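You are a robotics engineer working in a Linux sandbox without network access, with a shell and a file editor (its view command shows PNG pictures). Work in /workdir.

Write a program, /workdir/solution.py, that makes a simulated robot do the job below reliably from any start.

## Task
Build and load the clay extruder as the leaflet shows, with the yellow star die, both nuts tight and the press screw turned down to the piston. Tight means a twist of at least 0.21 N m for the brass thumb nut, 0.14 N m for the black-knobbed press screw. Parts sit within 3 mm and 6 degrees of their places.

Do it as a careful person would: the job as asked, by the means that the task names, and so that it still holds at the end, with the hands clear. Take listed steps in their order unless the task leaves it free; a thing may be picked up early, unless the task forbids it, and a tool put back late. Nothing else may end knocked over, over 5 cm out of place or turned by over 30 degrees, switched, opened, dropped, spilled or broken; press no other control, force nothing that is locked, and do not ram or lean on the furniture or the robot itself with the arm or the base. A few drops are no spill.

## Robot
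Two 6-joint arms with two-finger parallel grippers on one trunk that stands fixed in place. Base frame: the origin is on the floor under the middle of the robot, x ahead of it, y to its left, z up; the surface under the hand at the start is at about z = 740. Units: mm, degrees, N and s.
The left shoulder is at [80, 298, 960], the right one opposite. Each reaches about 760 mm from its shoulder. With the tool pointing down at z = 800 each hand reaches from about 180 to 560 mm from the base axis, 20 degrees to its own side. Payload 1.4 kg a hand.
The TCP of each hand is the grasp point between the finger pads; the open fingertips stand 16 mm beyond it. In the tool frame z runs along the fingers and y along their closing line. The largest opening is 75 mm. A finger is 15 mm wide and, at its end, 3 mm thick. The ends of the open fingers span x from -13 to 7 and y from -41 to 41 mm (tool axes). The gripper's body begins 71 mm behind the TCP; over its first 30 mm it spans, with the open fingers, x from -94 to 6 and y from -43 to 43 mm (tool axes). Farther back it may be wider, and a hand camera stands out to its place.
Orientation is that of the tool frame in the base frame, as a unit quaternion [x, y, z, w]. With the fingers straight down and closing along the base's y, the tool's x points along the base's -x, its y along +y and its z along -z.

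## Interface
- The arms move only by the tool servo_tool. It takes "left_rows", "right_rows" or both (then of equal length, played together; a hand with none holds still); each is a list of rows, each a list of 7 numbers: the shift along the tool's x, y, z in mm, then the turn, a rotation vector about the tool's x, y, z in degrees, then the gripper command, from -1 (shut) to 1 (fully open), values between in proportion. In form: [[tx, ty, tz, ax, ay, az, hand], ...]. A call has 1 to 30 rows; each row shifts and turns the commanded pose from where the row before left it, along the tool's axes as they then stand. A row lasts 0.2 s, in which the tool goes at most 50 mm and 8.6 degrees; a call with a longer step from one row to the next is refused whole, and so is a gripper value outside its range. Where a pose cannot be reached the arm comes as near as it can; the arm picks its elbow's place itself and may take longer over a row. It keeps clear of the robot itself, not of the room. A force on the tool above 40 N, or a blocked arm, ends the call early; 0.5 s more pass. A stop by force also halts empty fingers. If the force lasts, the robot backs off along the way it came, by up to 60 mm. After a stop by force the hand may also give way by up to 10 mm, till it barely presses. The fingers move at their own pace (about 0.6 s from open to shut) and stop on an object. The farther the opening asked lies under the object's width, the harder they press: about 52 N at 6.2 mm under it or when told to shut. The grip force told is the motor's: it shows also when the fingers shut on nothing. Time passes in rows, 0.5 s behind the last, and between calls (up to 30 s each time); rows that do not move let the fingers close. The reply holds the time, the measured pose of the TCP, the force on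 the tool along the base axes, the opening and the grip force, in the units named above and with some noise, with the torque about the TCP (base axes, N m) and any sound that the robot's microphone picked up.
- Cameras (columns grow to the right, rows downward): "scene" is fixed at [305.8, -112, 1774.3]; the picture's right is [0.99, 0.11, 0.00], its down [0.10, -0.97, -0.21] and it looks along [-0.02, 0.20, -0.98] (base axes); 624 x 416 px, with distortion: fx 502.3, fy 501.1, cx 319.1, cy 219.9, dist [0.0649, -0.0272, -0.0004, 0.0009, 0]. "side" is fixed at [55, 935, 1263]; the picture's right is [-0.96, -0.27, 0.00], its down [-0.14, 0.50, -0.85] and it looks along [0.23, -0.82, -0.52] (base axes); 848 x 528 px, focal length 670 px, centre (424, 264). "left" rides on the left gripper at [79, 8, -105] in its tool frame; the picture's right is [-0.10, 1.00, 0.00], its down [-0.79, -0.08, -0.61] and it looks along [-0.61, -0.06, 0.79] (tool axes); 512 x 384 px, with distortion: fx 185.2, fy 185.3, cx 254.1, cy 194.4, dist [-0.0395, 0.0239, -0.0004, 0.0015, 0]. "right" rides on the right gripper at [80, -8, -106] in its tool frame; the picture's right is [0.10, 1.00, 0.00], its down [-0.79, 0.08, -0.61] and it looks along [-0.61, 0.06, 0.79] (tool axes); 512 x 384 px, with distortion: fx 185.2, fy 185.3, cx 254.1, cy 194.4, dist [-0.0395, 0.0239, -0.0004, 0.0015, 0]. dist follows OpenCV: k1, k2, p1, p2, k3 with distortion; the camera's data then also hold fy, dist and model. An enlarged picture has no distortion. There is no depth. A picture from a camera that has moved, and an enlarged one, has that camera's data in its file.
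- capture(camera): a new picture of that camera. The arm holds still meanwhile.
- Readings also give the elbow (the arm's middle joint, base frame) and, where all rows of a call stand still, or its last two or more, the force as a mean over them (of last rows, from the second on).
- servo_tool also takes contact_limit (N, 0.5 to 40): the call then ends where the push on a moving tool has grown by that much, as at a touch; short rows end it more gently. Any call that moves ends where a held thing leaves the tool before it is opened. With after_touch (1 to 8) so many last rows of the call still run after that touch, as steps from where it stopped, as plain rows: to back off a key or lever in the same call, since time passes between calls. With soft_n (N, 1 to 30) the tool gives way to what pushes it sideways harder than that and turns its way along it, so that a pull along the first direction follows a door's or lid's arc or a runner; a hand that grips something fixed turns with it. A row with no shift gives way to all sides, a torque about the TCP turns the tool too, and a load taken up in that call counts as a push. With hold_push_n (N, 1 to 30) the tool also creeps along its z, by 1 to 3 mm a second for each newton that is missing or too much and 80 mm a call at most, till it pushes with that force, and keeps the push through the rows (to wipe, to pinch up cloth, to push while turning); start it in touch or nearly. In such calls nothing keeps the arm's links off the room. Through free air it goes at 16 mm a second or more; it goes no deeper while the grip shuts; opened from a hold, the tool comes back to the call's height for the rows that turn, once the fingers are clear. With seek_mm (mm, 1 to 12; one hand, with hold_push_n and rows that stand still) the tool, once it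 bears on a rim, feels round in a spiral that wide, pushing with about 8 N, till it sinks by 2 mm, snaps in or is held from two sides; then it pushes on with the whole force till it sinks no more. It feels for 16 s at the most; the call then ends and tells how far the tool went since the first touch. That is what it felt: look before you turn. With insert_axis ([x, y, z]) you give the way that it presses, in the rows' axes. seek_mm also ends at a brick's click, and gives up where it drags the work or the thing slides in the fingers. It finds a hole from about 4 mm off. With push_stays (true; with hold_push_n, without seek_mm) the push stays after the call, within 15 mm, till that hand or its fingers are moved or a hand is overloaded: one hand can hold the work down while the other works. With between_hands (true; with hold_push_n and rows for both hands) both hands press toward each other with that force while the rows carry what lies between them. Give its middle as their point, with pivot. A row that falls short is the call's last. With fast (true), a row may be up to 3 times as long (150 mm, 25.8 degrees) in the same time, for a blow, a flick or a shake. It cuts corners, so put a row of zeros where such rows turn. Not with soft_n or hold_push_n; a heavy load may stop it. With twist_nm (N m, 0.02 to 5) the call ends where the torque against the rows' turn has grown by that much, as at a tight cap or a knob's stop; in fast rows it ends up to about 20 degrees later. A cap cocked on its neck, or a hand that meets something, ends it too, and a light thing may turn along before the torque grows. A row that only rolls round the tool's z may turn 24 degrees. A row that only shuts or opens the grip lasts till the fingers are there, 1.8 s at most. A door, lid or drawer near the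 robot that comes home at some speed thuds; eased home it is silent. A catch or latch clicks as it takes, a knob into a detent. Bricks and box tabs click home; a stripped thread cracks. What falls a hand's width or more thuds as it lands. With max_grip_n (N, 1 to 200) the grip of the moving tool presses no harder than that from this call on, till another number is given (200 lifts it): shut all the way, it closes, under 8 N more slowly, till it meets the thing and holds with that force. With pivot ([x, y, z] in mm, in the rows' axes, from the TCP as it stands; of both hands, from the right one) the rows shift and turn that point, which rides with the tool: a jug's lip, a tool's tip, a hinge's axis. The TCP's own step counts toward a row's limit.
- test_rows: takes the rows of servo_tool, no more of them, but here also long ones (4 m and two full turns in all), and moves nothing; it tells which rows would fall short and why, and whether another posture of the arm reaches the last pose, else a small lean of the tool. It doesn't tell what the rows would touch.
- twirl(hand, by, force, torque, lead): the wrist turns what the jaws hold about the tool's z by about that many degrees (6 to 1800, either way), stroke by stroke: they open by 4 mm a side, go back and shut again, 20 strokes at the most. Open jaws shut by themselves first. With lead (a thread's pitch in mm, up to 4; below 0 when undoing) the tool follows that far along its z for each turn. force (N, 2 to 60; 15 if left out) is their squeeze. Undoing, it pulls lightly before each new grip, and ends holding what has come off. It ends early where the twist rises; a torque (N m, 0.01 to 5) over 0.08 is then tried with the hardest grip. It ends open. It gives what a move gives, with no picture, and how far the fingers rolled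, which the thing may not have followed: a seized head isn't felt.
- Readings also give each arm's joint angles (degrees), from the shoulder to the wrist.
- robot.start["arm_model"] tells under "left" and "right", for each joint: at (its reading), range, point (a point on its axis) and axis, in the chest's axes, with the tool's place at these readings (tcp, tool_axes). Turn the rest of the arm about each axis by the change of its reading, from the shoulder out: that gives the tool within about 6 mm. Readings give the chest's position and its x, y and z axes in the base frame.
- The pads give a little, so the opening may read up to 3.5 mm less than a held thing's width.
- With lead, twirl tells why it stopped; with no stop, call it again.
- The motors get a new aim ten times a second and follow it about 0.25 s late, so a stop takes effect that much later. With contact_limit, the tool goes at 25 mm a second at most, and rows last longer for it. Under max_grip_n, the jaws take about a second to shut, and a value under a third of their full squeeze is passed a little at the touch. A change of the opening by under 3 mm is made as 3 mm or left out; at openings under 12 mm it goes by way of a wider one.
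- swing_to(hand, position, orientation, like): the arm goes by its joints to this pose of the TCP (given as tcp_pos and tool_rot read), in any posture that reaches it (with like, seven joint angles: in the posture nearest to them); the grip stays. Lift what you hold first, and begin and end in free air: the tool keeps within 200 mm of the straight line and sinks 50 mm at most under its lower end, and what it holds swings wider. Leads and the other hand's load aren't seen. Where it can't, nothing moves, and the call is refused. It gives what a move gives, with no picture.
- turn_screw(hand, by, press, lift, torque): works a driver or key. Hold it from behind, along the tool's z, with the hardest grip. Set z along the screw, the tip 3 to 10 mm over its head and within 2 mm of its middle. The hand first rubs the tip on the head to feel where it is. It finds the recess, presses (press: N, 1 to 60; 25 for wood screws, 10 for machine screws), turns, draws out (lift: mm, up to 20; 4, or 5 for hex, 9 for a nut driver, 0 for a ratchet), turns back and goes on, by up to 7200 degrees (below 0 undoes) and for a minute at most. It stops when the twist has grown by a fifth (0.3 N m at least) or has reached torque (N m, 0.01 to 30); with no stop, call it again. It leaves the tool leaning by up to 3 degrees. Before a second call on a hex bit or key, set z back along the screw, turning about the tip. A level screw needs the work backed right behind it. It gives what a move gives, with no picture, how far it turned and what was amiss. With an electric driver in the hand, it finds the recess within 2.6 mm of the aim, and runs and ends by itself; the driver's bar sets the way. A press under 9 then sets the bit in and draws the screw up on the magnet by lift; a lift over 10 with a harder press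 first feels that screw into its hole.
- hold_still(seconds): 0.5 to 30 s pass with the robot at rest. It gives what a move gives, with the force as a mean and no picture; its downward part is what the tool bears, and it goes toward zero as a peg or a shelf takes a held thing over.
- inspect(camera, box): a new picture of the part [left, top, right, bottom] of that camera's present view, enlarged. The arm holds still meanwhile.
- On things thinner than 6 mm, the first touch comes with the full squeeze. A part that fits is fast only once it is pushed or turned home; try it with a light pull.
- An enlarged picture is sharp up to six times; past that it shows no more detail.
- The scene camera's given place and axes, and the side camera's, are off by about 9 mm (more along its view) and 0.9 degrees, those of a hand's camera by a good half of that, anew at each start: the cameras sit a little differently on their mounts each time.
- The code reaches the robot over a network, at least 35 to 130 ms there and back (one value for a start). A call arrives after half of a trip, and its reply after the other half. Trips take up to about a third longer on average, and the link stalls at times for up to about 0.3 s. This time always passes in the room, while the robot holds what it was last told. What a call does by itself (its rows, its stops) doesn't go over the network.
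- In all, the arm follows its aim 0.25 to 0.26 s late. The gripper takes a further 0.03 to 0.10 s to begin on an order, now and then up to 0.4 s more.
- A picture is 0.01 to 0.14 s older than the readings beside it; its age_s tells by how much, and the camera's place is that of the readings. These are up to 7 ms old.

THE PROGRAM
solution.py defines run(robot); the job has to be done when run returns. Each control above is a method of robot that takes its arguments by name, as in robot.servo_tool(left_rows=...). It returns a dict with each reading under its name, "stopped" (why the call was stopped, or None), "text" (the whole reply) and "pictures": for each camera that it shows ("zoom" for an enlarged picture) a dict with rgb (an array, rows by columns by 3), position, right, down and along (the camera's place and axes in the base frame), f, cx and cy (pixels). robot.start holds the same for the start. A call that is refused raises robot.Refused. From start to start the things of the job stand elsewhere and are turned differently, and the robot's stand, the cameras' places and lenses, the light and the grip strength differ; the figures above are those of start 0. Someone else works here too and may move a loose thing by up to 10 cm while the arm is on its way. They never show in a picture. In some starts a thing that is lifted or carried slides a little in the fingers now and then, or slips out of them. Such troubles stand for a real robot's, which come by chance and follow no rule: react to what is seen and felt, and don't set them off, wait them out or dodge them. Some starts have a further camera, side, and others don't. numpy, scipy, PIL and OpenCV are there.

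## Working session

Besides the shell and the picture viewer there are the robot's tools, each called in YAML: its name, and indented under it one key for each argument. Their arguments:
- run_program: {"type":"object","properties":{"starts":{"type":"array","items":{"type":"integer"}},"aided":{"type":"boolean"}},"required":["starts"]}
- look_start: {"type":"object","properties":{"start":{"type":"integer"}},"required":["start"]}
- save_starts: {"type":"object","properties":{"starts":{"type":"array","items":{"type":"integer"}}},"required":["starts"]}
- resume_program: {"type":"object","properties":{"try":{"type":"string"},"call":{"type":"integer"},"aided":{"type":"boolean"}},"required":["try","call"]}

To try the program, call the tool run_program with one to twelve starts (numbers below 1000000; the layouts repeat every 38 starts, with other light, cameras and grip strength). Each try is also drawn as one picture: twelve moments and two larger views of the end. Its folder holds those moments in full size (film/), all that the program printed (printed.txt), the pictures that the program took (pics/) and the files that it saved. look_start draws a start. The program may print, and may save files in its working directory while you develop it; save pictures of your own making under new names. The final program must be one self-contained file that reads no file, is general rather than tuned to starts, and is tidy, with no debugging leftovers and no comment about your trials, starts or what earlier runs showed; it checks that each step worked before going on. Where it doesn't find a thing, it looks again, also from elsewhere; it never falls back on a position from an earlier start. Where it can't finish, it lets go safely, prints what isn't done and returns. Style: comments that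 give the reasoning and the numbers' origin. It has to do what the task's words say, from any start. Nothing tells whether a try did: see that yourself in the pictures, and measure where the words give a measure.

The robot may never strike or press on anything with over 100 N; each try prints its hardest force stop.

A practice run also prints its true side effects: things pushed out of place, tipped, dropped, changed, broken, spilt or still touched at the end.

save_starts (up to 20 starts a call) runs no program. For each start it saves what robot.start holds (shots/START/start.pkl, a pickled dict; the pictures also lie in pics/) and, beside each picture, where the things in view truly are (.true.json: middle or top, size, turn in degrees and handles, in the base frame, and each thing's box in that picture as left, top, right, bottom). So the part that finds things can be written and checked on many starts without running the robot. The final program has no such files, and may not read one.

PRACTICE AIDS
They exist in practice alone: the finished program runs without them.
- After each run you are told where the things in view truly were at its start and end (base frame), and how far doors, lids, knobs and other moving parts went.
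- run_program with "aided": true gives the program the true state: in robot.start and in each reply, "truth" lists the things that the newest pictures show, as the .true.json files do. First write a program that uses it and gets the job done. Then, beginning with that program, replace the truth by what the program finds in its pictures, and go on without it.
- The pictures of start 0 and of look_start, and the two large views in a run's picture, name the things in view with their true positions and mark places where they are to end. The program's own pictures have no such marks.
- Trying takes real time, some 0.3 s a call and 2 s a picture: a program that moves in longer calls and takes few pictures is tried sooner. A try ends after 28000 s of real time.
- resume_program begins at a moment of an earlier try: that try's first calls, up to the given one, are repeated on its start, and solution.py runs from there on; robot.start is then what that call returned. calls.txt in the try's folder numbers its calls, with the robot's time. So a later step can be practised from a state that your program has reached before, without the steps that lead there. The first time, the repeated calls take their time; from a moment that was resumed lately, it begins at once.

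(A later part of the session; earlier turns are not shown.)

```bash
cd /workdir; cat src/40_arm.py; cat src/45_hand.py src/50_parts.py
```

```text
# ------------------------------------------------------------------- the arms

# The links' lengths and the joints' ranges are those of robot.start["arm_model"].
SHOULDERS = {"left": shift(60, 300, 960), "right": shift(60, -300, 960)}
UPPER, FORE, WRIST, HAND = 264, (245, 0, 60), 74, (-44, 0, -166.3)
LOWEST = np.array([-140, -88, -66, -178, -88, -118.])   # the elbow is straight at -76
HIGHEST = np.array([140, 118, 85, -2, 88, 118.])
DOWN = Ry(180)


def links(q):
    """The frames of the six joints and of the tool, from the shoulder's frame."""
    frames = [Rz(q[0])]
    for step in (shift(20) @ Ry(q[1]), shift(z=UPPER) @ Ry(q[2]), shift(*FORE) @ Ry(q[3]),
                 shift(z=-WRIST) @ Rx(q[4]), Rz(q[5]), shift(*HAND) @ DOWN):
        frames.append(frames[-1] @ step)
    return np.array(frames)


def joint_axes(frames):
    return frames[np.arange(6), :3, [2, 1, 1, 1, 0, 2]]


def jacobian_at(frames, T):
    """The twist of T, in its own axes, for a degree of each joint."""
    axes = joint_axes(frames)
    sweep = np.radians(np.cross(axes, T[:3, 3] - frames[:6, :3, 3]))
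    return np.c_[sweep @ T[:3, :3], axes @ T[:3, :3]].T


def joints_for(T):
    """The joint angles for a tool pose or a stack of them; not a number beyond reach."""
    axes = T[..., :3, :3] @ DOWN[:3, :3]
    wrist = T[..., :3, 3] - axes @ HAND
    swing = np.arctan2(wrist[..., 1], wrist[..., 0])
    c, s = np.cos(swing)[..., None], np.sin(swing)[..., None]
    out, side = c * axes[..., 0, :] + s * axes[..., 1, :], c * axes[..., 1, :] - s * axes[..., 0, :]
    pitch = np.arctan2(out[..., 2], axes[..., 2, 2])
    x = norm(wrist[..., :2]) - 20 + WRIST * np.sin(pitch)
    z = wrist[..., 2] + WRIST * np.cos(pitch)
    fore = norm(FORE)
    cosine = (x * x + z * z - UPPER ** 2 - fore ** 2) / (2 * UPPER * fore)
    bend = np.arccos(np.where(abs(cosine) < 1, cosine, np.nan))
    shoulder = np.arctan2(x, z) - np.arctan2(fore * np.sin(bend), UPPER + fore * cosine)
    elbow = bend - np.arctan2(FORE[0], FORE[2])
    return np.degrees(np.stack([swing, shoulder, elbow, pitch - shoulder - elbow,
                                -np.arcsin(np.clip(side[..., 2], -1, 1)),
                                np.arctan2(side[..., 0], side[..., 1])], -1))


def room(q):
    """How far the joints are from the nearest end of their ranges; negative beyond reach."""
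    return np.nan_to_num(np.minimum(q - LOWEST, HIGHEST - q).min(-1), nan=-99)


def weight_torques(frames):
    """The torques (N m) of the links' weight, from rough masses (kg) of an arm of this size."""
    at, axes = frames[:, :3, 3], joint_axes(frames)
    masses = np.array([1.3, 1, .45, .4, .35, .6])
    places = np.array([(at[1] + at[2]) / 2, (at[2] + at[3]) / 2, at[3], at[4],
                       *apply(frames[6], [(-44, 0, -130), (-35, 0, -75)])])
    borne = np.array([2, 3, 3, 4, 5, 6]) > np.arange(6)[:, None]
    moments = (borne * masses) @ places - (borne @ masses)[:, None] * at[:6]
    return (np.cross(moments, [0, 0, -9.81e-3]) * axes).sum(1)


class Calibration:
    """Where an arm truly is for given readings.

    Five groups of six numbers explain the difference to about 0.3 mm: the joints'
    zero errors, their sag per N m of weight, their flex per degree that they trail
    the command, and twists of the shoulder and of the camera on its mount.
    """
    USUAL = np.r_[np.zeros(6), 0, .04, 0, .3, .7, 0, .35, .06, .04, .06, .22, .15, np.zeros(12)]
    SIGMA = np.r_[np.full(6, 2.5), .01, .03, .03, .25, .4, .1, .12, .05, .05, .08, .1, .1,
                  15, 15, 15, 1.2, 1.2, 1.2, 6, 6, 8, .6, .6, .6]
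    REST = spread(.35, .08)     # what the model leaves unexplained at the camera

    def __init__(self, shoulder, mount):
        self.given_shoulder, self.given_mount = shoulder, mount
        self.values, self.cov = self.USUAL.copy(), np.diag(self.SIGMA ** 2)
        self.records = []
        self.update()

    def update(self):
        self.zero, self.sag, self.flex, at_shoulder, at_mount = self.values.reshape(5, 6)
        self.shoulder = self.given_shoulder @ twist(at_shoulder)
        self.mount = self.given_mount @ twist(at_mount)

    def error(self, q, trail):
        return self.zero + self.sag * weight_torques(links(q)) + self.flex * trail

    def frames(self, q, trail):
        return self.shoulder @ links(q + self.error(q, trail))

    def camera(self, q, trail):
        """The camera's pose, and its twist for a unit of each value."""
        frames = self.frames(q, trail)
        camera = frames[6] @ self.mount
        joints = jacobian_at(frames, camera)
        return camera, np.hstack([joints, joints * weight_torques(links(q)), joints * trail,
                                  adjoint(inv(camera) @ self.shoulder), np.eye(6)])

    def learn(self, q, trail, camera, information):
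        """Adds a measured camera pose and solves again, distrusting those that disagree."""
        information = information @ np.linalg.inv(np.eye(6) + self.REST @ information)
        self.records.append((q, trail, camera, information))
        for attempt in range(3):
            total = np.diag(self.SIGMA ** -2.)
            pull = total @ (self.USUAL - self.values)
            for q, trail, camera, information in self.records:
                model, slopes = self.camera(q, trail)
                miss = untwist(inv(model) @ camera)
                weight = 1 / (1 + (miss @ information @ miss) / 30) if attempt else 1
                total += weight * slopes.T @ information @ slopes
                pull += weight * slopes.T @ information @ miss
            self.cov = np.linalg.inv(total)
            self.values = self.values + self.cov @ pull
            self.update()


class Arm:
    """One arm, steered by its joint readings so that the true tool gets where it should."""

    # How far (degrees) friction leaves each joint behind its command, as measured in free air.
    FRICTION = np.array([.2, .65, .45, .5, .45, .45])
    STIFFNESS = np.array([80, 80, 80, 10, 10, 10])      # N m a radian, measured under a known weight

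    def __init__(self, robot, name):
        self.robot, self.name = robot, name
        self.read(robot.start)
        self.command, self.opening, self.held = self.q.copy(), 75., None
        read_tool = SHOULDERS[name] @ links(self.q)[6]
        mount = inv(read_tool) @ camera_place(robot.start["pictures"][name])
        self.model = Calibration(SHOULDERS[name], mount)
        self.lag = np.array([-self.FRICTION, self.FRICTION])    # after a move down, and up

    def read(self, reply):
        """Blends the joint and tool readings, which are rounded in different ways."""
        self.reply = {key[len(self.name) + 1:]: v for key, v in reply.items() if key.startswith(self.name)}
        j, side = self.reply["joint angles"], 1 if self.name == "left" else -1
        q = np.array([-side * j[0], j[1], j[3] - 90, j[4] - 90, side * (j[5] - 90), side * j[6]])
        frames = SHOULDERS[self.name] @ links(q)
        tool = pose(Rotation.from_quat(self.reply["tool_rot"]).as_matrix(), self.reply["tcp_pos"])
        noise = np.repeat([.1, .06], 3)
        slopes = jacobian_at(frames, frames[6]) / noise[:, None]
        miss = untwist(inv(frames[6]) @ tool) / noise
        self.q = q + np.linalg.solve(slopes.T @ slopes + np.eye(6) / .04 ** 2, slopes.T @ miss)

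    @property
    def width(self):
        return self.reply["grip_width"]

    @property
    def trail(self):
        return self.q - self.command

    @property
    def tool(self):
        return self.model.frames(self.q, self.trail)[6]

    def rough_joints(self, T):
        return joints_for(inv(self.model.shoulder) @ T) - self.model.zero

    def joints(self, T):
        """The readings at which the true tool is at T."""
        q = self.rough_joints(T)
        if room(q) < -3:
            raise Setback("a pose is out of reach")
        return q + self.model.zero - self.model.error(q, self.trail)

    def send(self, commands, **options):
        """Plays one row for each set of joint commands."""
        grip = float(np.clip(self.opening / 37.5 - 1, -1, 1))
        for first in range(0, len(commands), 30):
            batch = commands[first:first + 30]
            tools = [links(q)[6] for q in (self.command, *batch)]
            rows = [[*map(float, untwist(inv(a) @ b)), grip] for a, b in zip(tools, tools[1:])]
            reply = self.robot.servo_tool(**{self.name + "_rows": rows}, **options)
            self.read(reply)
            self.command = np.array(batch[-1])
            if reply["stopped"]:
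                self.command = self.q.copy()
                raise Setback(f"the {self.name} arm was stopped: {reply['stopped']}")

    def bend(self, q, force, at):
        """How far the command must lead for a force at a point given in the tool's frame."""
        frames = self.model.shoulder @ links(q)
        slopes = jacobian_at(frames, pose(at=apply(frames[6], at)))[:3]
        return np.degrees(np.degrees(slopes.T @ force) / 1000 / self.STIFFNESS)

    def lead(self, q, step):
        """The command that ends a step of the joints at q, against friction and the load.

        Every move comes with a tremor of some tenths of a degree. A joint that is to
        stay is commanded to the middle of its friction band, where that can't shift it.
        """
        share = np.clip(step / .3, -1, 1) * np.where(abs(step) > 1, 1, .85)
        command = q + self.lag.mean(0) + share * (self.lag[1] - self.lag[0]) / 2
        return command + self.bend(q, (0, 0, self.held.kind.weight), self.held.middle) if self.held else command

    def follow(self, waypoints, pace=35):
        """Goes through the waypoints (readings) at a pace in mm a row, eased in and out."""
        steps = np.diff([self.q, *waypoints], axis=0)
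        path = [self.command] + [self.lead(q, step) for q, step in zip(waypoints, steps)]
        fine = np.vstack([np.linspace(a, b, int(abs(b - a).max() / 2) + 1, endpoint=False)
                          for a, b in zip(path, path[1:])] + [path[-1]])
        tools = [links(q)[6] for q in fine]
        moves = np.array([untwist(inv(a) @ b) for a, b in zip(tools, tools[1:])])
        effort = np.maximum(norm(moves[:, :3]) / pace, norm(moves[:, 3:]) / np.clip(pace / 2, 3, 7))
        done = np.r_[0, np.cumsum(effort + 1e-9)]
        n = int(np.ceil(done[-1] + min(2, 2 * done[-1])))
        speed = np.minimum(np.minimum(np.arange(n), np.arange(n)[::-1]) + 1, 3)
        at = np.cumsum(speed) / speed.sum() * done[-1]
        self.send(np.transpose([np.interp(at, done, column) for column in fine.T]))

    def go(self, goal, pace=35):
        """One move through free air, from which the joints' present friction is learnt."""
        step = goal - self.q
        self.follow([goal], pace)
        if norm((links(goal) - links(self.q))[6, :3, 3]) > 16:
            raise Setback(f"something is in the {self.name} hand's way")
        short = np.clip(goal - self.q, -1, 1)
        far = abs(step) > 1
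        self.lag += short * np.where(far, np.where([step < 0, step > 0], .55, .15), .25)
        band = np.clip((self.lag[1] - self.lag[0]) / 2, .4 * self.FRICTION, 2 * self.FRICTION)
        self.lag = np.clip(self.lag.mean(0), -2, 2) + [-band, band]

    def axes_at(self, T):
        """Level axes at T, with x along the arm's reach, in which direction it is least exact."""
        way = (T - self.model.shoulder)[:2, 3]
        return shift(*T[:3, 3]) @ Rz(np.degrees(np.arctan2(way[1], way[0])))

    def settle(self, T, within, point=np.eye(4), tries=6):
        """Corrects until the point (a pose in the tool's frame) is where T puts it: within
        so much along the reach, across it and in height, and turned by less than a degree."""
        scale = 1 / np.r_[within, 1.5, 1.5, 1]
        for attempt in range(tries + 1):
            here = self.axes_at(self.tool @ point)
            miss = untwist(inv(here) @ T @ inv(self.tool) @ here) * scale
            if norm(miss) < 1 or attempt == tries:
                break
            goal = self.joints(T)
            if norm(miss / scale) < 6:
                slopes = jacobian_at(self.model.frames(self.q, self.trail), here)
                goal = self.q + fewest_steps(slopes * scale[:, None], miss)
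            self.go(goal, pace=12)
        say('    settled', attempt, miss / scale)
        return norm(miss) < 1

    def bear(self, T, force, at, rows=3):
        """Moves in touch with something: to T, pushing with the force at a point of the tool's frame."""
        goal = self.joints(T)
        command = self.lead(goal, goal - self.q) + self.bend(goal, force, at)
        self.send(np.linspace(self.command, command, rows + 1)[1:])

    def relax(self):
        """Takes away what push is left, so that the hand stays put when it lets go."""
        self.send(np.linspace(self.command, self.q + self.lag.mean(0), 3)[1:])

    def grip(self, opening, **options):
        self.opening = opening
        self.send([self.command], **options)

    def look(self, hiders, *regions):
        """Pictures of the regions: each some points, or None for the whole view."""
        camera, slopes = self.model.camera(self.q, self.trail)
        doubt = 3 * (slopes @ self.model.cov @ slopes.T + self.model.REST)
        views = [zoom(self.robot, self.name, r if r is None else apply(inv(camera), r)) for r in regions]
        return Sight(views, camera, doubt, [*hiders, Thing(finger_shape(round(self.width)), self.tool)])


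def fewest_steps(slopes, miss):
    """Joint steps that remove most of a miss. Each joint that moves stops a little
    off (the sigmas below, in degrees), so only those worth that risk take part."""
    risk = norm(slopes.T * np.array([.08, .2, .25, .2, .12, .15])[:, None]) ** 2
    best, least = np.zeros(6), np.inf
    for subset in range(1, 64):
        used = np.array([subset >> j & 1 for j in range(6)], bool)
        A = slopes[:, used]
        step = np.linalg.solve(A.T @ A + np.diag(risk[used]), A.T @ miss)
        cost = norm(miss - A @ step) ** 2 + risk[used] @ (1 + step ** 2)
        if cost < least and abs(step).min() > .06:
            best, least = np.zeros(6), cost
            best[used] = step
    return best


class Setback(Exception):
    """A step did not go as planned; the job looks again and tries anew."""


# ------------------------------------------------------------ the hand's bulk

# A finger is a wedge, measured in pictures (tool axes): at each z, its back edge's x and its thickness.
FINGER_Z = (-67, -60, -52, -48, -38, -20, 1, 15.7)
FINGER_BACK = (-97, -97, -97, -80, -60, -40, -20, -6.5)
FINGER_THICK = (25, 25, 22, 21, 17.5, 11, 7, 3)
FINGER_FRONT = 6.3


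@lru_cache
def finger_shape(width):
    """Both fingers as stacks of boxes, a little too large, for what they hide."""
    boxes = []
    for z0, z1 in ((-60, -40), (-40, -20), (-20, -2), (-2, 8), (8, 17.5)):
        back, thick = np.interp(z0, FINGER_Z, FINGER_BACK) - 1, np.interp(z0, FINGER_Z, FINGER_THICK) + 2
        front = FINGER_FRONT + 1.5
        boxes += [Box((front - back) / 2, thick / 2, z0, z1, (front + back) / 2, y * (width + thick - 2) / 2)
                  for y in (-1, 1)]
    return Shape(*boxes)


def ball_grid(xs, ys, zs, radius):
    points = np.array(np.meshgrid(xs, ys, zs)).reshape(3, -1).T
    return np.c_[points, np.full(len(points), radius)]


@lru_cache
def hand_balls(width):
    """The hand as balls (x, y, z, radius) in the tool's frame; the fingers' are mere points."""
    balls = []
    for z in np.linspace(FINGER_Z[0], FINGER_Z[-1], 21):
        back, thick = np.interp(z, FINGER_Z, FINGER_BACK), np.interp(z, FINGER_Z, FINGER_THICK)
        xs = np.linspace(back, FINGER_FRONT, int((FINGER_FRONT - back) / 6) + 2)
        for side in (-1, 1):
            balls.append(ball_grid(xs, side * (width / 2 + thick), z, 0))
            balls.append(ball_grid(xs[[0, -1]], side * (width / 2 + thick * np.array([0, .33, .67])), z, 0))
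            balls.append(ball_grid(xs[1:-1:2], side * width / 2, z, 0))
    balls += [ball_grid(np.linspace(-87, 1, 10), np.linspace(-35, 35, 8), (-68, -78), 8),   # body
              ball_grid(-44, 0, np.linspace(-95, -185, 7), 31),                             # motor
              ball_grid(-80, (-12, 12), (-90, -105), 14),                                   # its plug
              ball_grid(np.linspace(-10, 75, 10), (-4, 4), -121, 8),                        # stalk
              ball_grid(88, (-8, 8), -116, 28)]                                             # camera
    return np.vstack(balls)


def arm_balls(frames, width):
    """The hand, the wrist's motors and the forearm as balls, for the arm's true frames."""
    hand = hand_balls(round(width))
    wrist = [apply(frames[4], (68, 0, 0)), *np.linspace(frames[2, :3, 3], frames[3, :3, 3], 5),
             frames[4, :3, 3]]
    return np.vstack([np.c_[apply(frames[6], hand[:, :3]), hand[:, 3]], np.c_[wrist, np.full(7, 45)]])


def clearance(balls, things, enough=30):
    """The least gap between the balls and the things, counted up to enough."""
    points, radii = balls[:, :3], balls[:, 3]
    least = enough
    for thing in things:
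        corners = apply(thing.place, thing.shape.corners)
        outside = np.maximum(corners.min(0) - points, points - corners.max(0))
        near = np.maximum(np.maximum(outside[:, 0], outside[:, 1]), outside[:, 2]) - radii < least
        if near.any():
            least = min(least, (thing.distance(points[near]) - radii[near]).min())
    return least


# ------------------------------------------------------------------ the parts

class Kind:
    """A kind of part: its shape, which has its origin in the middle of its foot, and how to grip it.

    The fingers close along y, on the given width. Their tips reach down to one of
    the heights in tips, which leave the part's lower end free for what it goes into.
    """

    def __init__(self, name, shape, weight, width, tips, alike=24, squeeze=200, offsets=(0,)):
        self.name, self.shape, self.weight, self.width, self.squeeze = name, shape, weight, width, squeeze
        self.round = alike == 24
        self.turns = np.array([Rz(360 / alike * k) for k in range(alike)])
        grips, costs = [], []
        for tilt in np.arange(-120, 121, 7.5):
            # The pad's middle is 10 beyond the TCP; a tilt lets a corner of the tip dip lower.
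            corner = np.radians(min(abs(tilt), 45))
            dip = (FINGER_Z[-1] - 10) * np.cos(corner) + FINGER_FRONT * np.sin(corner)
            for rank, tip in enumerate(tips):
                for x in offsets:
                    grips.append(shift(x, 0, tip + dip) @ Ry(-tilt) @ DOWN @ shift(z=-10))
                    costs.append(((tilt - 5) / 30) ** 2 + rank + abs(x) / 20)
        self.grips, self.grip_costs = np.array(grips), np.array(costs)
        self.rests = [np.eye(4)]

    def squared(self, place):
        """The same place, but a tipped round part is turned about its axis till its y is level."""
        if self.round and lean(place) > 8:
            return place @ Rz(np.degrees(np.arctan2(-place[2, 1], -place[2, 0])))
        return place


TILE = Kind("white tile", tile_shape(), .7, 50, (4.5,), alike=4)
HOLDER = Kind("die holder", holder_shape(), 2.4, 58, (2.2,), alike=2, offsets=range(-44, 21, 4))
DIE = Kind("yellow star die", puck_shape(23, 13, 1, 1), .3, 46, (6.2,))
BARREL = Kind("barrel", barrel_shape(), 1.7, 55, (35, 44))
SLUG = Kind("clay slug", puck_shape(19, 40, 2.4, 2.7), .8, 38, (24,), squeeze=15)
PISTON = Kind("piston", puck_shape(19.3, 24, 1.3, 1.4), .4, 38.6, (13.5,))
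SPACER = Kind("spacer", spacer_shape(), .8, 15.6, (48, 57))
YOKE = Kind("yoke", yoke_shape(), 3.9, 36, (2,), alike=2, offsets=(0, -20, 20))
NUT = Kind("thumb nut", nut_shape(), .6, 29, (5,))
SCREW = Kind("press screw", screw_shape(), .8, 43, (57,))

# The leaflet's steps. The heights follow from the parts' sizes: where a part's foot
# meets what it goes into or onto, where it is let go, and where it ends.
# Some go into a part that has play of its own, which is then measured, too.
Step = namedtuple("Step", "kind spot entry release seat into", defaults=[None])
STEPS = (Step(TILE, shift(), 12, 10, 10),
         Step(HOLDER, Rz(90), ROD_TOP, 42, 42),
         Step(DIE, shift(), 54, 50, 50, HOLDER),
         Step(BARREL, shift(), 63, 54, 54, DIE),
         Step(SLUG, shift(), 114, 92.5, 63, BARREL),
         Step(PISTON, shift(), 114, 103, 103, BARREL),
         *(Step(SPACER, shift(y=y), ROD_TOP, 54, 54) for y in RODS),
         Step(YOKE, Rz(90), ROD_TOP, 128, 128),
         *(Step(NUT, shift(y=y), ROD_TOP, 146.5, 138) for y in RODS),
         Step(SCREW, shift(), 143, 141, 127, YOKE))


class Part(Thing):
    def __init__(self, kind, place):
        super().__init__(kind.shape, place)
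        self.kind = kind
```

```bash
cd /workdir; cat src/00_head.py src/10_poses.py src/20_shapes.py
```

```text
"""Builds and loads the clay extruder in the leaflet's order.

The scene camera finds the parts roughly. Each hand camera is calibrated on the
stand and its board, and then measures each part before it is gripped, in the
fingers and at its seat, by fitting the part's edges to enlarged pictures.

Lengths are in mm, angles in degrees. Poses are 4 x 4 matrices in the stand's
frame unless said otherwise: its origin lies on the board under the middle of
the stand, z points up and y along the line of the two rods.
"""
from collections import namedtuple
from functools import cached_property, lru_cache

import cv2
import numpy as np
from scipy.spatial.transform import Rotation


# ---------------------------------------------------------------------- poses

def pose(axes=np.eye(3), at=(0, 0, 0)):
    T = np.eye(4)
    T[:3, :3], T[:3, 3] = axes, at
    return T


def shift(x=0, y=0, z=0):
    return pose(at=(x, y, z))


def turn(i, j, degrees):
    """The turn that takes axis i toward axis j."""
    T = np.eye(4)
    T[i, i] = T[j, j] = np.cos(np.radians(degrees))
    T[j, i] = np.sin(np.radians(degrees))
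    T[i, j] = -T[j, i]
    return T


def Rx(degrees):
    return turn(1, 2, degrees)


def Ry(degrees):
    return turn(2, 0, degrees)


def Rz(degrees):
    return turn(0, 1, degrees)


def inv(T):
    return pose(T[:3, :3].T, -T[:3, :3].T @ T[:3, 3])


def apply(T, points):
    return np.asarray(points, float) @ T[:3, :3].T + T[:3, 3]


def twist(x):
    """The pose, or stack of poses, for a shift and a rotation vector."""
    x = np.asarray(x, float)
    T = np.zeros(x.shape[:-1] + (4, 4))
    T[..., :3, :3] = Rotation.from_rotvec(x[..., 3:], degrees=True).as_matrix()
    T[..., :3, 3], T[..., 3, 3] = x[..., :3], 1
    return T


def untwist(T):
    return np.r_[T[:3, 3], Rotation.from_matrix(T[:3, :3]).as_rotvec(degrees=True)]


def adjoint(T):
    """Carries a small twist from T's own frame into its parent's frame."""
    A = np.zeros((6, 6))
    A[:3, :3] = A[3:, 3:] = T[:3, :3]
    A[:3, 3:] = np.radians(np.cross(np.eye(3), T[:3, 3])) @ T[:3, :3]
    return A


def carried(cov, T):
    return adjoint(T) @ cov @ adjoint(T).T


def spread(*sigmas):
    """The covariance of a twist: six sigmas, or one each for shift and turn."""
    return np.diag(np.square(np.repeat(sigmas, 6 // len(sigmas)), dtype=float))


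def norm(v):
    return np.linalg.norm(v, axis=-1)


def lean(T):
    """How far T's z axis is from pointing straight up."""
    return np.degrees(np.arccos(np.clip(T[2, 2], -1, 1)))


def heading(T):
    return np.degrees(np.arctan2(T[1, 0] - T[0, 1], T[0, 0] + T[1, 1]))


# --------------------------------------------------------------------- shapes

class Box:
    def __init__(self, half_x, half_y, bottom, top, x=0, y=0):
        self.low = np.array([x - half_x, y - half_y, bottom], float)
        self.high = np.array([x + half_x, y + half_y, top], float)

    def span(self, start, way):
        """How far along each ray the solid begins and ends."""
        a, b = (self.low - start) / way, (self.high - start) / way
        return np.minimum(a, b).max(1), np.maximum(a, b).min(1)

    def distance(self, points):
        d = np.maximum(self.low - points, points - self.high)
        return norm(np.maximum(d, 0)) + np.minimum(d.max(1), 0)


class Cylinder(Box):
    def __init__(self, radius, bottom, top, x=0, y=0):
        super().__init__(radius, radius, bottom, top, x, y)
        self.radius, self.axis = radius, np.array([x, y], float)

    def span(self, start, way):
        off, flat = start[:, :2] - self.axis, way[:, :2]
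        a, b = (flat ** 2).sum(1), (off * flat).sum(1)
        root = np.sqrt(np.maximum(b * b - a * ((off ** 2).sum(1) - self.radius ** 2), 0))
        low, high = ((z[2] - start[:, 2]) / way[:, 2] for z in (self.low, self.high))
        return (np.maximum((-b - root) / a, np.minimum(low, high)),
                np.minimum((-b + root) / a, np.maximum(low, high)))

    def distance(self, points):
        out = np.hypot(*(points[:, :2] - self.axis).T) - self.radius
        up = np.maximum(self.low[2] - points[:, 2], points[:, 2] - self.high[2])
        return np.hypot(np.maximum(out, 0), np.maximum(up, 0)) + np.minimum(np.maximum(out, up), 0)


class Shape:
    """Solids, which block the view and the hand, and the edges that a picture shows.

    An edge point is a row of place, direction and weight; the weight is lower
    for edges that shadows and reflections often spoil.
    """

    def __init__(self, *solids, holes=()):
        self.solids, self.holes = solids, holes
        self.fixed, self.walls = np.zeros((0, 7)), []
        self.low = np.min([s.low for s in solids], 0)
        self.high = np.max([s.high for s in solids], 0)
        self.corners = np.array(np.meshgrid(*zip(self.low, self.high))).reshape(3, 8).T
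        self.middle, self.reach = (self.low + self.high) / 2, norm(self.high - self.low) / 2

    def curve(self, points, ways, weight=1):
        rows = np.c_[points, ways / norm(ways)[:, None], np.full(len(points), weight)]
        self.fixed = np.vstack([self.fixed, rows])
        return self

    def line(self, a, b, weight=1):
        way = np.subtract(b, a)
        n = int(np.clip(norm(way) / 4, 3, 30))
        return self.curve(a + np.outer((np.arange(n) + .5) / n, way), np.tile(way, (n, 1)), weight)

    def rectangle(self, half_x, half_y, z, x=0, y=0, weight=1):
        ends = [(x + half_x * i, y + half_y * j, z) for i, j in ((1, 1), (-1, 1), (-1, -1), (1, -1))]
        for k in range(4):
            self.line(ends[k], ends[k - 1], weight)
        return self

    def circle(self, radius, z, x=0, y=0, weight=1):
        a = np.linspace(0, 2 * np.pi, 48 if radius > 12 else 24, endpoint=False)
        points = np.c_[x + radius * np.cos(a), y + radius * np.sin(a), z + 0 * a]
        return self.curve(points, np.c_[-np.sin(a), np.cos(a), 0 * a], weight)

    def wall(self, radius, bottom, top, x=0, y=0, weight=1):
        """A round wall, whose two outlines depend on where it is seen from."""
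        n = int(np.clip((top - bottom) / 3, 3, 20))
        self.walls.append((x, y, radius, bottom + (top - bottom) * (np.arange(n) + .5) / n, weight))
        return self

    def edges(self, eye):
        rows = [self.fixed]
        for x, y, radius, heights, weight in self.walls:
            toward = np.arctan2(eye[1] - y, eye[0] - x)
            aside = np.arccos(min(radius / (np.hypot(eye[0] - x, eye[1] - y) + 1e-9), 1))
            for a in (toward + aside, toward - aside) if aside > .5 else ():
                row = [x + radius * np.cos(a), y + radius * np.sin(a), 0, 0, 0, 1, weight]
                rows.append(row + np.outer(heights, np.eye(7)[2]))
        return np.vstack(rows)

    def hides(self, points, eye):
        """Which points lie behind more than a graze of the solids."""
        length = norm(eye - points)
        way = (eye - points) / length[:, None] + 1e-9
        inside = np.zeros(len(points))
        for solid in self.solids:
            a, b = solid.span(points, way)
            a, b = np.maximum(a, 0), np.minimum(b, length)
            inside += np.maximum(b - a, 0)
            for hole in self.holes:
                c, d = hole.span(points, way)
                inside -= np.maximum(np.minimum(d, b) - np.maximum(c, a), 0)
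        return inside > 1.5

    def distance(self, points):
        return np.min([solid.distance(points) for solid in self.solids], 0)

    @cached_property
    def skin(self):
        """Points all over the outside, to test it against other things."""
        points = [self.fixed[:, :3]]
        for x, y, radius, heights, _ in self.walls:
            a, z = (g.ravel() for g in np.meshgrid(np.arange(12) * np.pi / 6, heights[::2]))
            points.append(np.c_[x + radius * np.cos(a), y + radius * np.sin(a), z])
        return np.vstack(points)


class Thing:
    """A shape at a place."""

    def __init__(self, shape, place=np.eye(4)):
        self.shape, self.place = shape, place

    @property
    def middle(self):
        return apply(self.place, self.shape.middle)

    def surround(self, margin):
        corners = self.shape.corners
        return apply(self.place, corners + margin * np.sign(corners - self.shape.middle))

    def distance(self, points):
        return self.shape.distance(apply(inv(self.place), points))


# All sizes below were measured by fitting these models to enlarged pictures.
TABLE = -12                     # the board is 12 thick
BOARD = Box(150, 380, TABLE, 0, x=-45)
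BLOCK = Box(30, 30, 0, 30, x=45, y=-200)
RODS, ROD_TOP, ROD_NECK = (57, -57), 151.1, 134.3     # a rod is thinner above its neck


def stand_shape():
    posts = [Cylinder(r, z0, z1, y=y) for y in RODS for r, z0, z1 in ((8.9, 12, 42), (3.8, 42, 151))]
    s = Shape(Box(48, 85, 0, 12), *posts)
    s.rectangle(48, 85, 12).rectangle(48, 85, 0, weight=.3).rectangle(26, 26, 12, weight=.5)
    for y in RODS:
        s.circle(9, 42, y=y).wall(9, 17, 42, y=y, weight=.3)
        s.wall(3.9, 42, 137, y=y).wall(3.9, 137, 149, y=y).circle(3.05, ROD_TOP, y=y, weight=.5)
    return s


def bench_shape():
    """The board with its wooden block, and the stand where it is at the start."""
    stand = stand_shape()
    s = Shape(BLOCK, *stand.solids)
    s.fixed, s.walls = stand.fixed, stand.walls
    s.rectangle(150, 380, 0, x=-45, weight=.7)
    return s.rectangle(30, 30, 30, 45, -200, weight=.5).circle(6.45, 30, 45, -200)


def tile_shape():
    s = Shape(Box(24.9, 24.9, .9, 11.1), Box(24.1, 24.1, 0, 12))      # its edges are rounded
    for half, z in ((24.1, 0), (24.9, .9), (24.9, 11.1), (24.1, 12)):
        s.rectangle(half, half, z, weight=.7)
    return s


def holder_shape():
    s = Shape(Box(72, 29, 0, 12), holes=(Cylinder(23.7, 8, 12), Cylinder(15, 0, 8)))
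    s.rectangle(72, 29, 12).rectangle(72, 29, 0, weight=.4)
    s.circle(23.7, 12).circle(23.7, 8, weight=.4).circle(15, 8).circle(15, 0, weight=.4)
    for x in RODS:
        s.circle(4.7, 12, x).circle(4.7, 0, x)
    return s


def puck_shape(radius, height, inset, rise):
    """A cylinder whose rims are chamfered by inset and rise."""
    s = Shape(Cylinder(radius, rise, height - rise), Cylinder(radius - inset, 0, rise),
              Cylinder(radius - inset, height - rise, height))
    for face, rim in ((0, rise), (height, height - rise)):
        s.circle(radius - inset, face, weight=.7).circle(radius, rim, weight=.7)
    return s.wall(radius, rise, height - rise)


def barrel_shape():
    s = Shape(Cylinder(27.5, 0, 60), holes=(Cylinder(20, 9, 60), Cylinder(23.7, 0, 9)))
    s.circle(27.5, 60).circle(20, 60).wall(27.5, 9, 60).circle(27.8, 8.1).circle(27.8, 2.1)
    return s.circle(27.5, 0, weight=.4).circle(23.7, 0)


def spacer_shape():
    s = Shape(Cylinder(7.8, 0, 74)).wall(7.8, 0, 74)
    return s.circle(7.8, 74).circle(4.3, 74).circle(7.8, 0).circle(4.3, 0)


def yoke_shape():
    s = Shape(Box(72, 18, 0, 10), Cylinder(12.7, 10, 15))
    s.rectangle(72, 18, 10).rectangle(72, 18, 0, weight=.4)
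    s.circle(12.7, 15).circle(12.7, 10, weight=.5).circle(6.3, 15).circle(6.3, 0)
    for x in RODS:
        s.circle(4.55, 10, x).circle(4.55, 0, x)
    return s


def nut_shape():
    s = Shape(Cylinder(14.5, 5, 15), Cylinder(8, 0, 5)).wall(14.5, 5, 15)
    s.circle(14.5, 15).circle(14.5, 5, weight=.6).circle(4.25, 15)
    return s.circle(8, 0, weight=.5).circle(4.25, 0)


def screw_shape():
    s = Shape(Cylinder(19, 59, 72), Cylinder(5.5, 0, 59)).wall(6, 3, 59).circle(4.5, 0)
    a = np.linspace(0, 2 * np.pi, 72, endpoint=False)
    for z, inset in ((72, 1), (59, 0)):
        r = 22 - inset - 1.45 * (1 - np.cos(6 * a))
        rim = np.c_[r * np.cos(a), r * np.sin(a), z + 0 * a]
        s.curve(rim, np.roll(rim, -1, 0) - np.roll(rim, 1, 0))
    return s


STAND, BENCH = stand_shape(), bench_shape()
GROUND = Thing(Shape(BOARD, Box(900, 900, TABLE - 50, TABLE)))
# The leaflet is an A3 card that leans back by 30 degrees; its origin is the middle of its foot.
LEAFLET = Shape(Box(152, 210, -6, 0, x=152)).rectangle(152, 210, 0, x=152)
LEAFLET_LEAN = Ry(-60.3)
# The slab that the arms stand on, in the robot's base frame.
PLATFORM = Shape(Box(121, 435, 790, 862, x=40))
```

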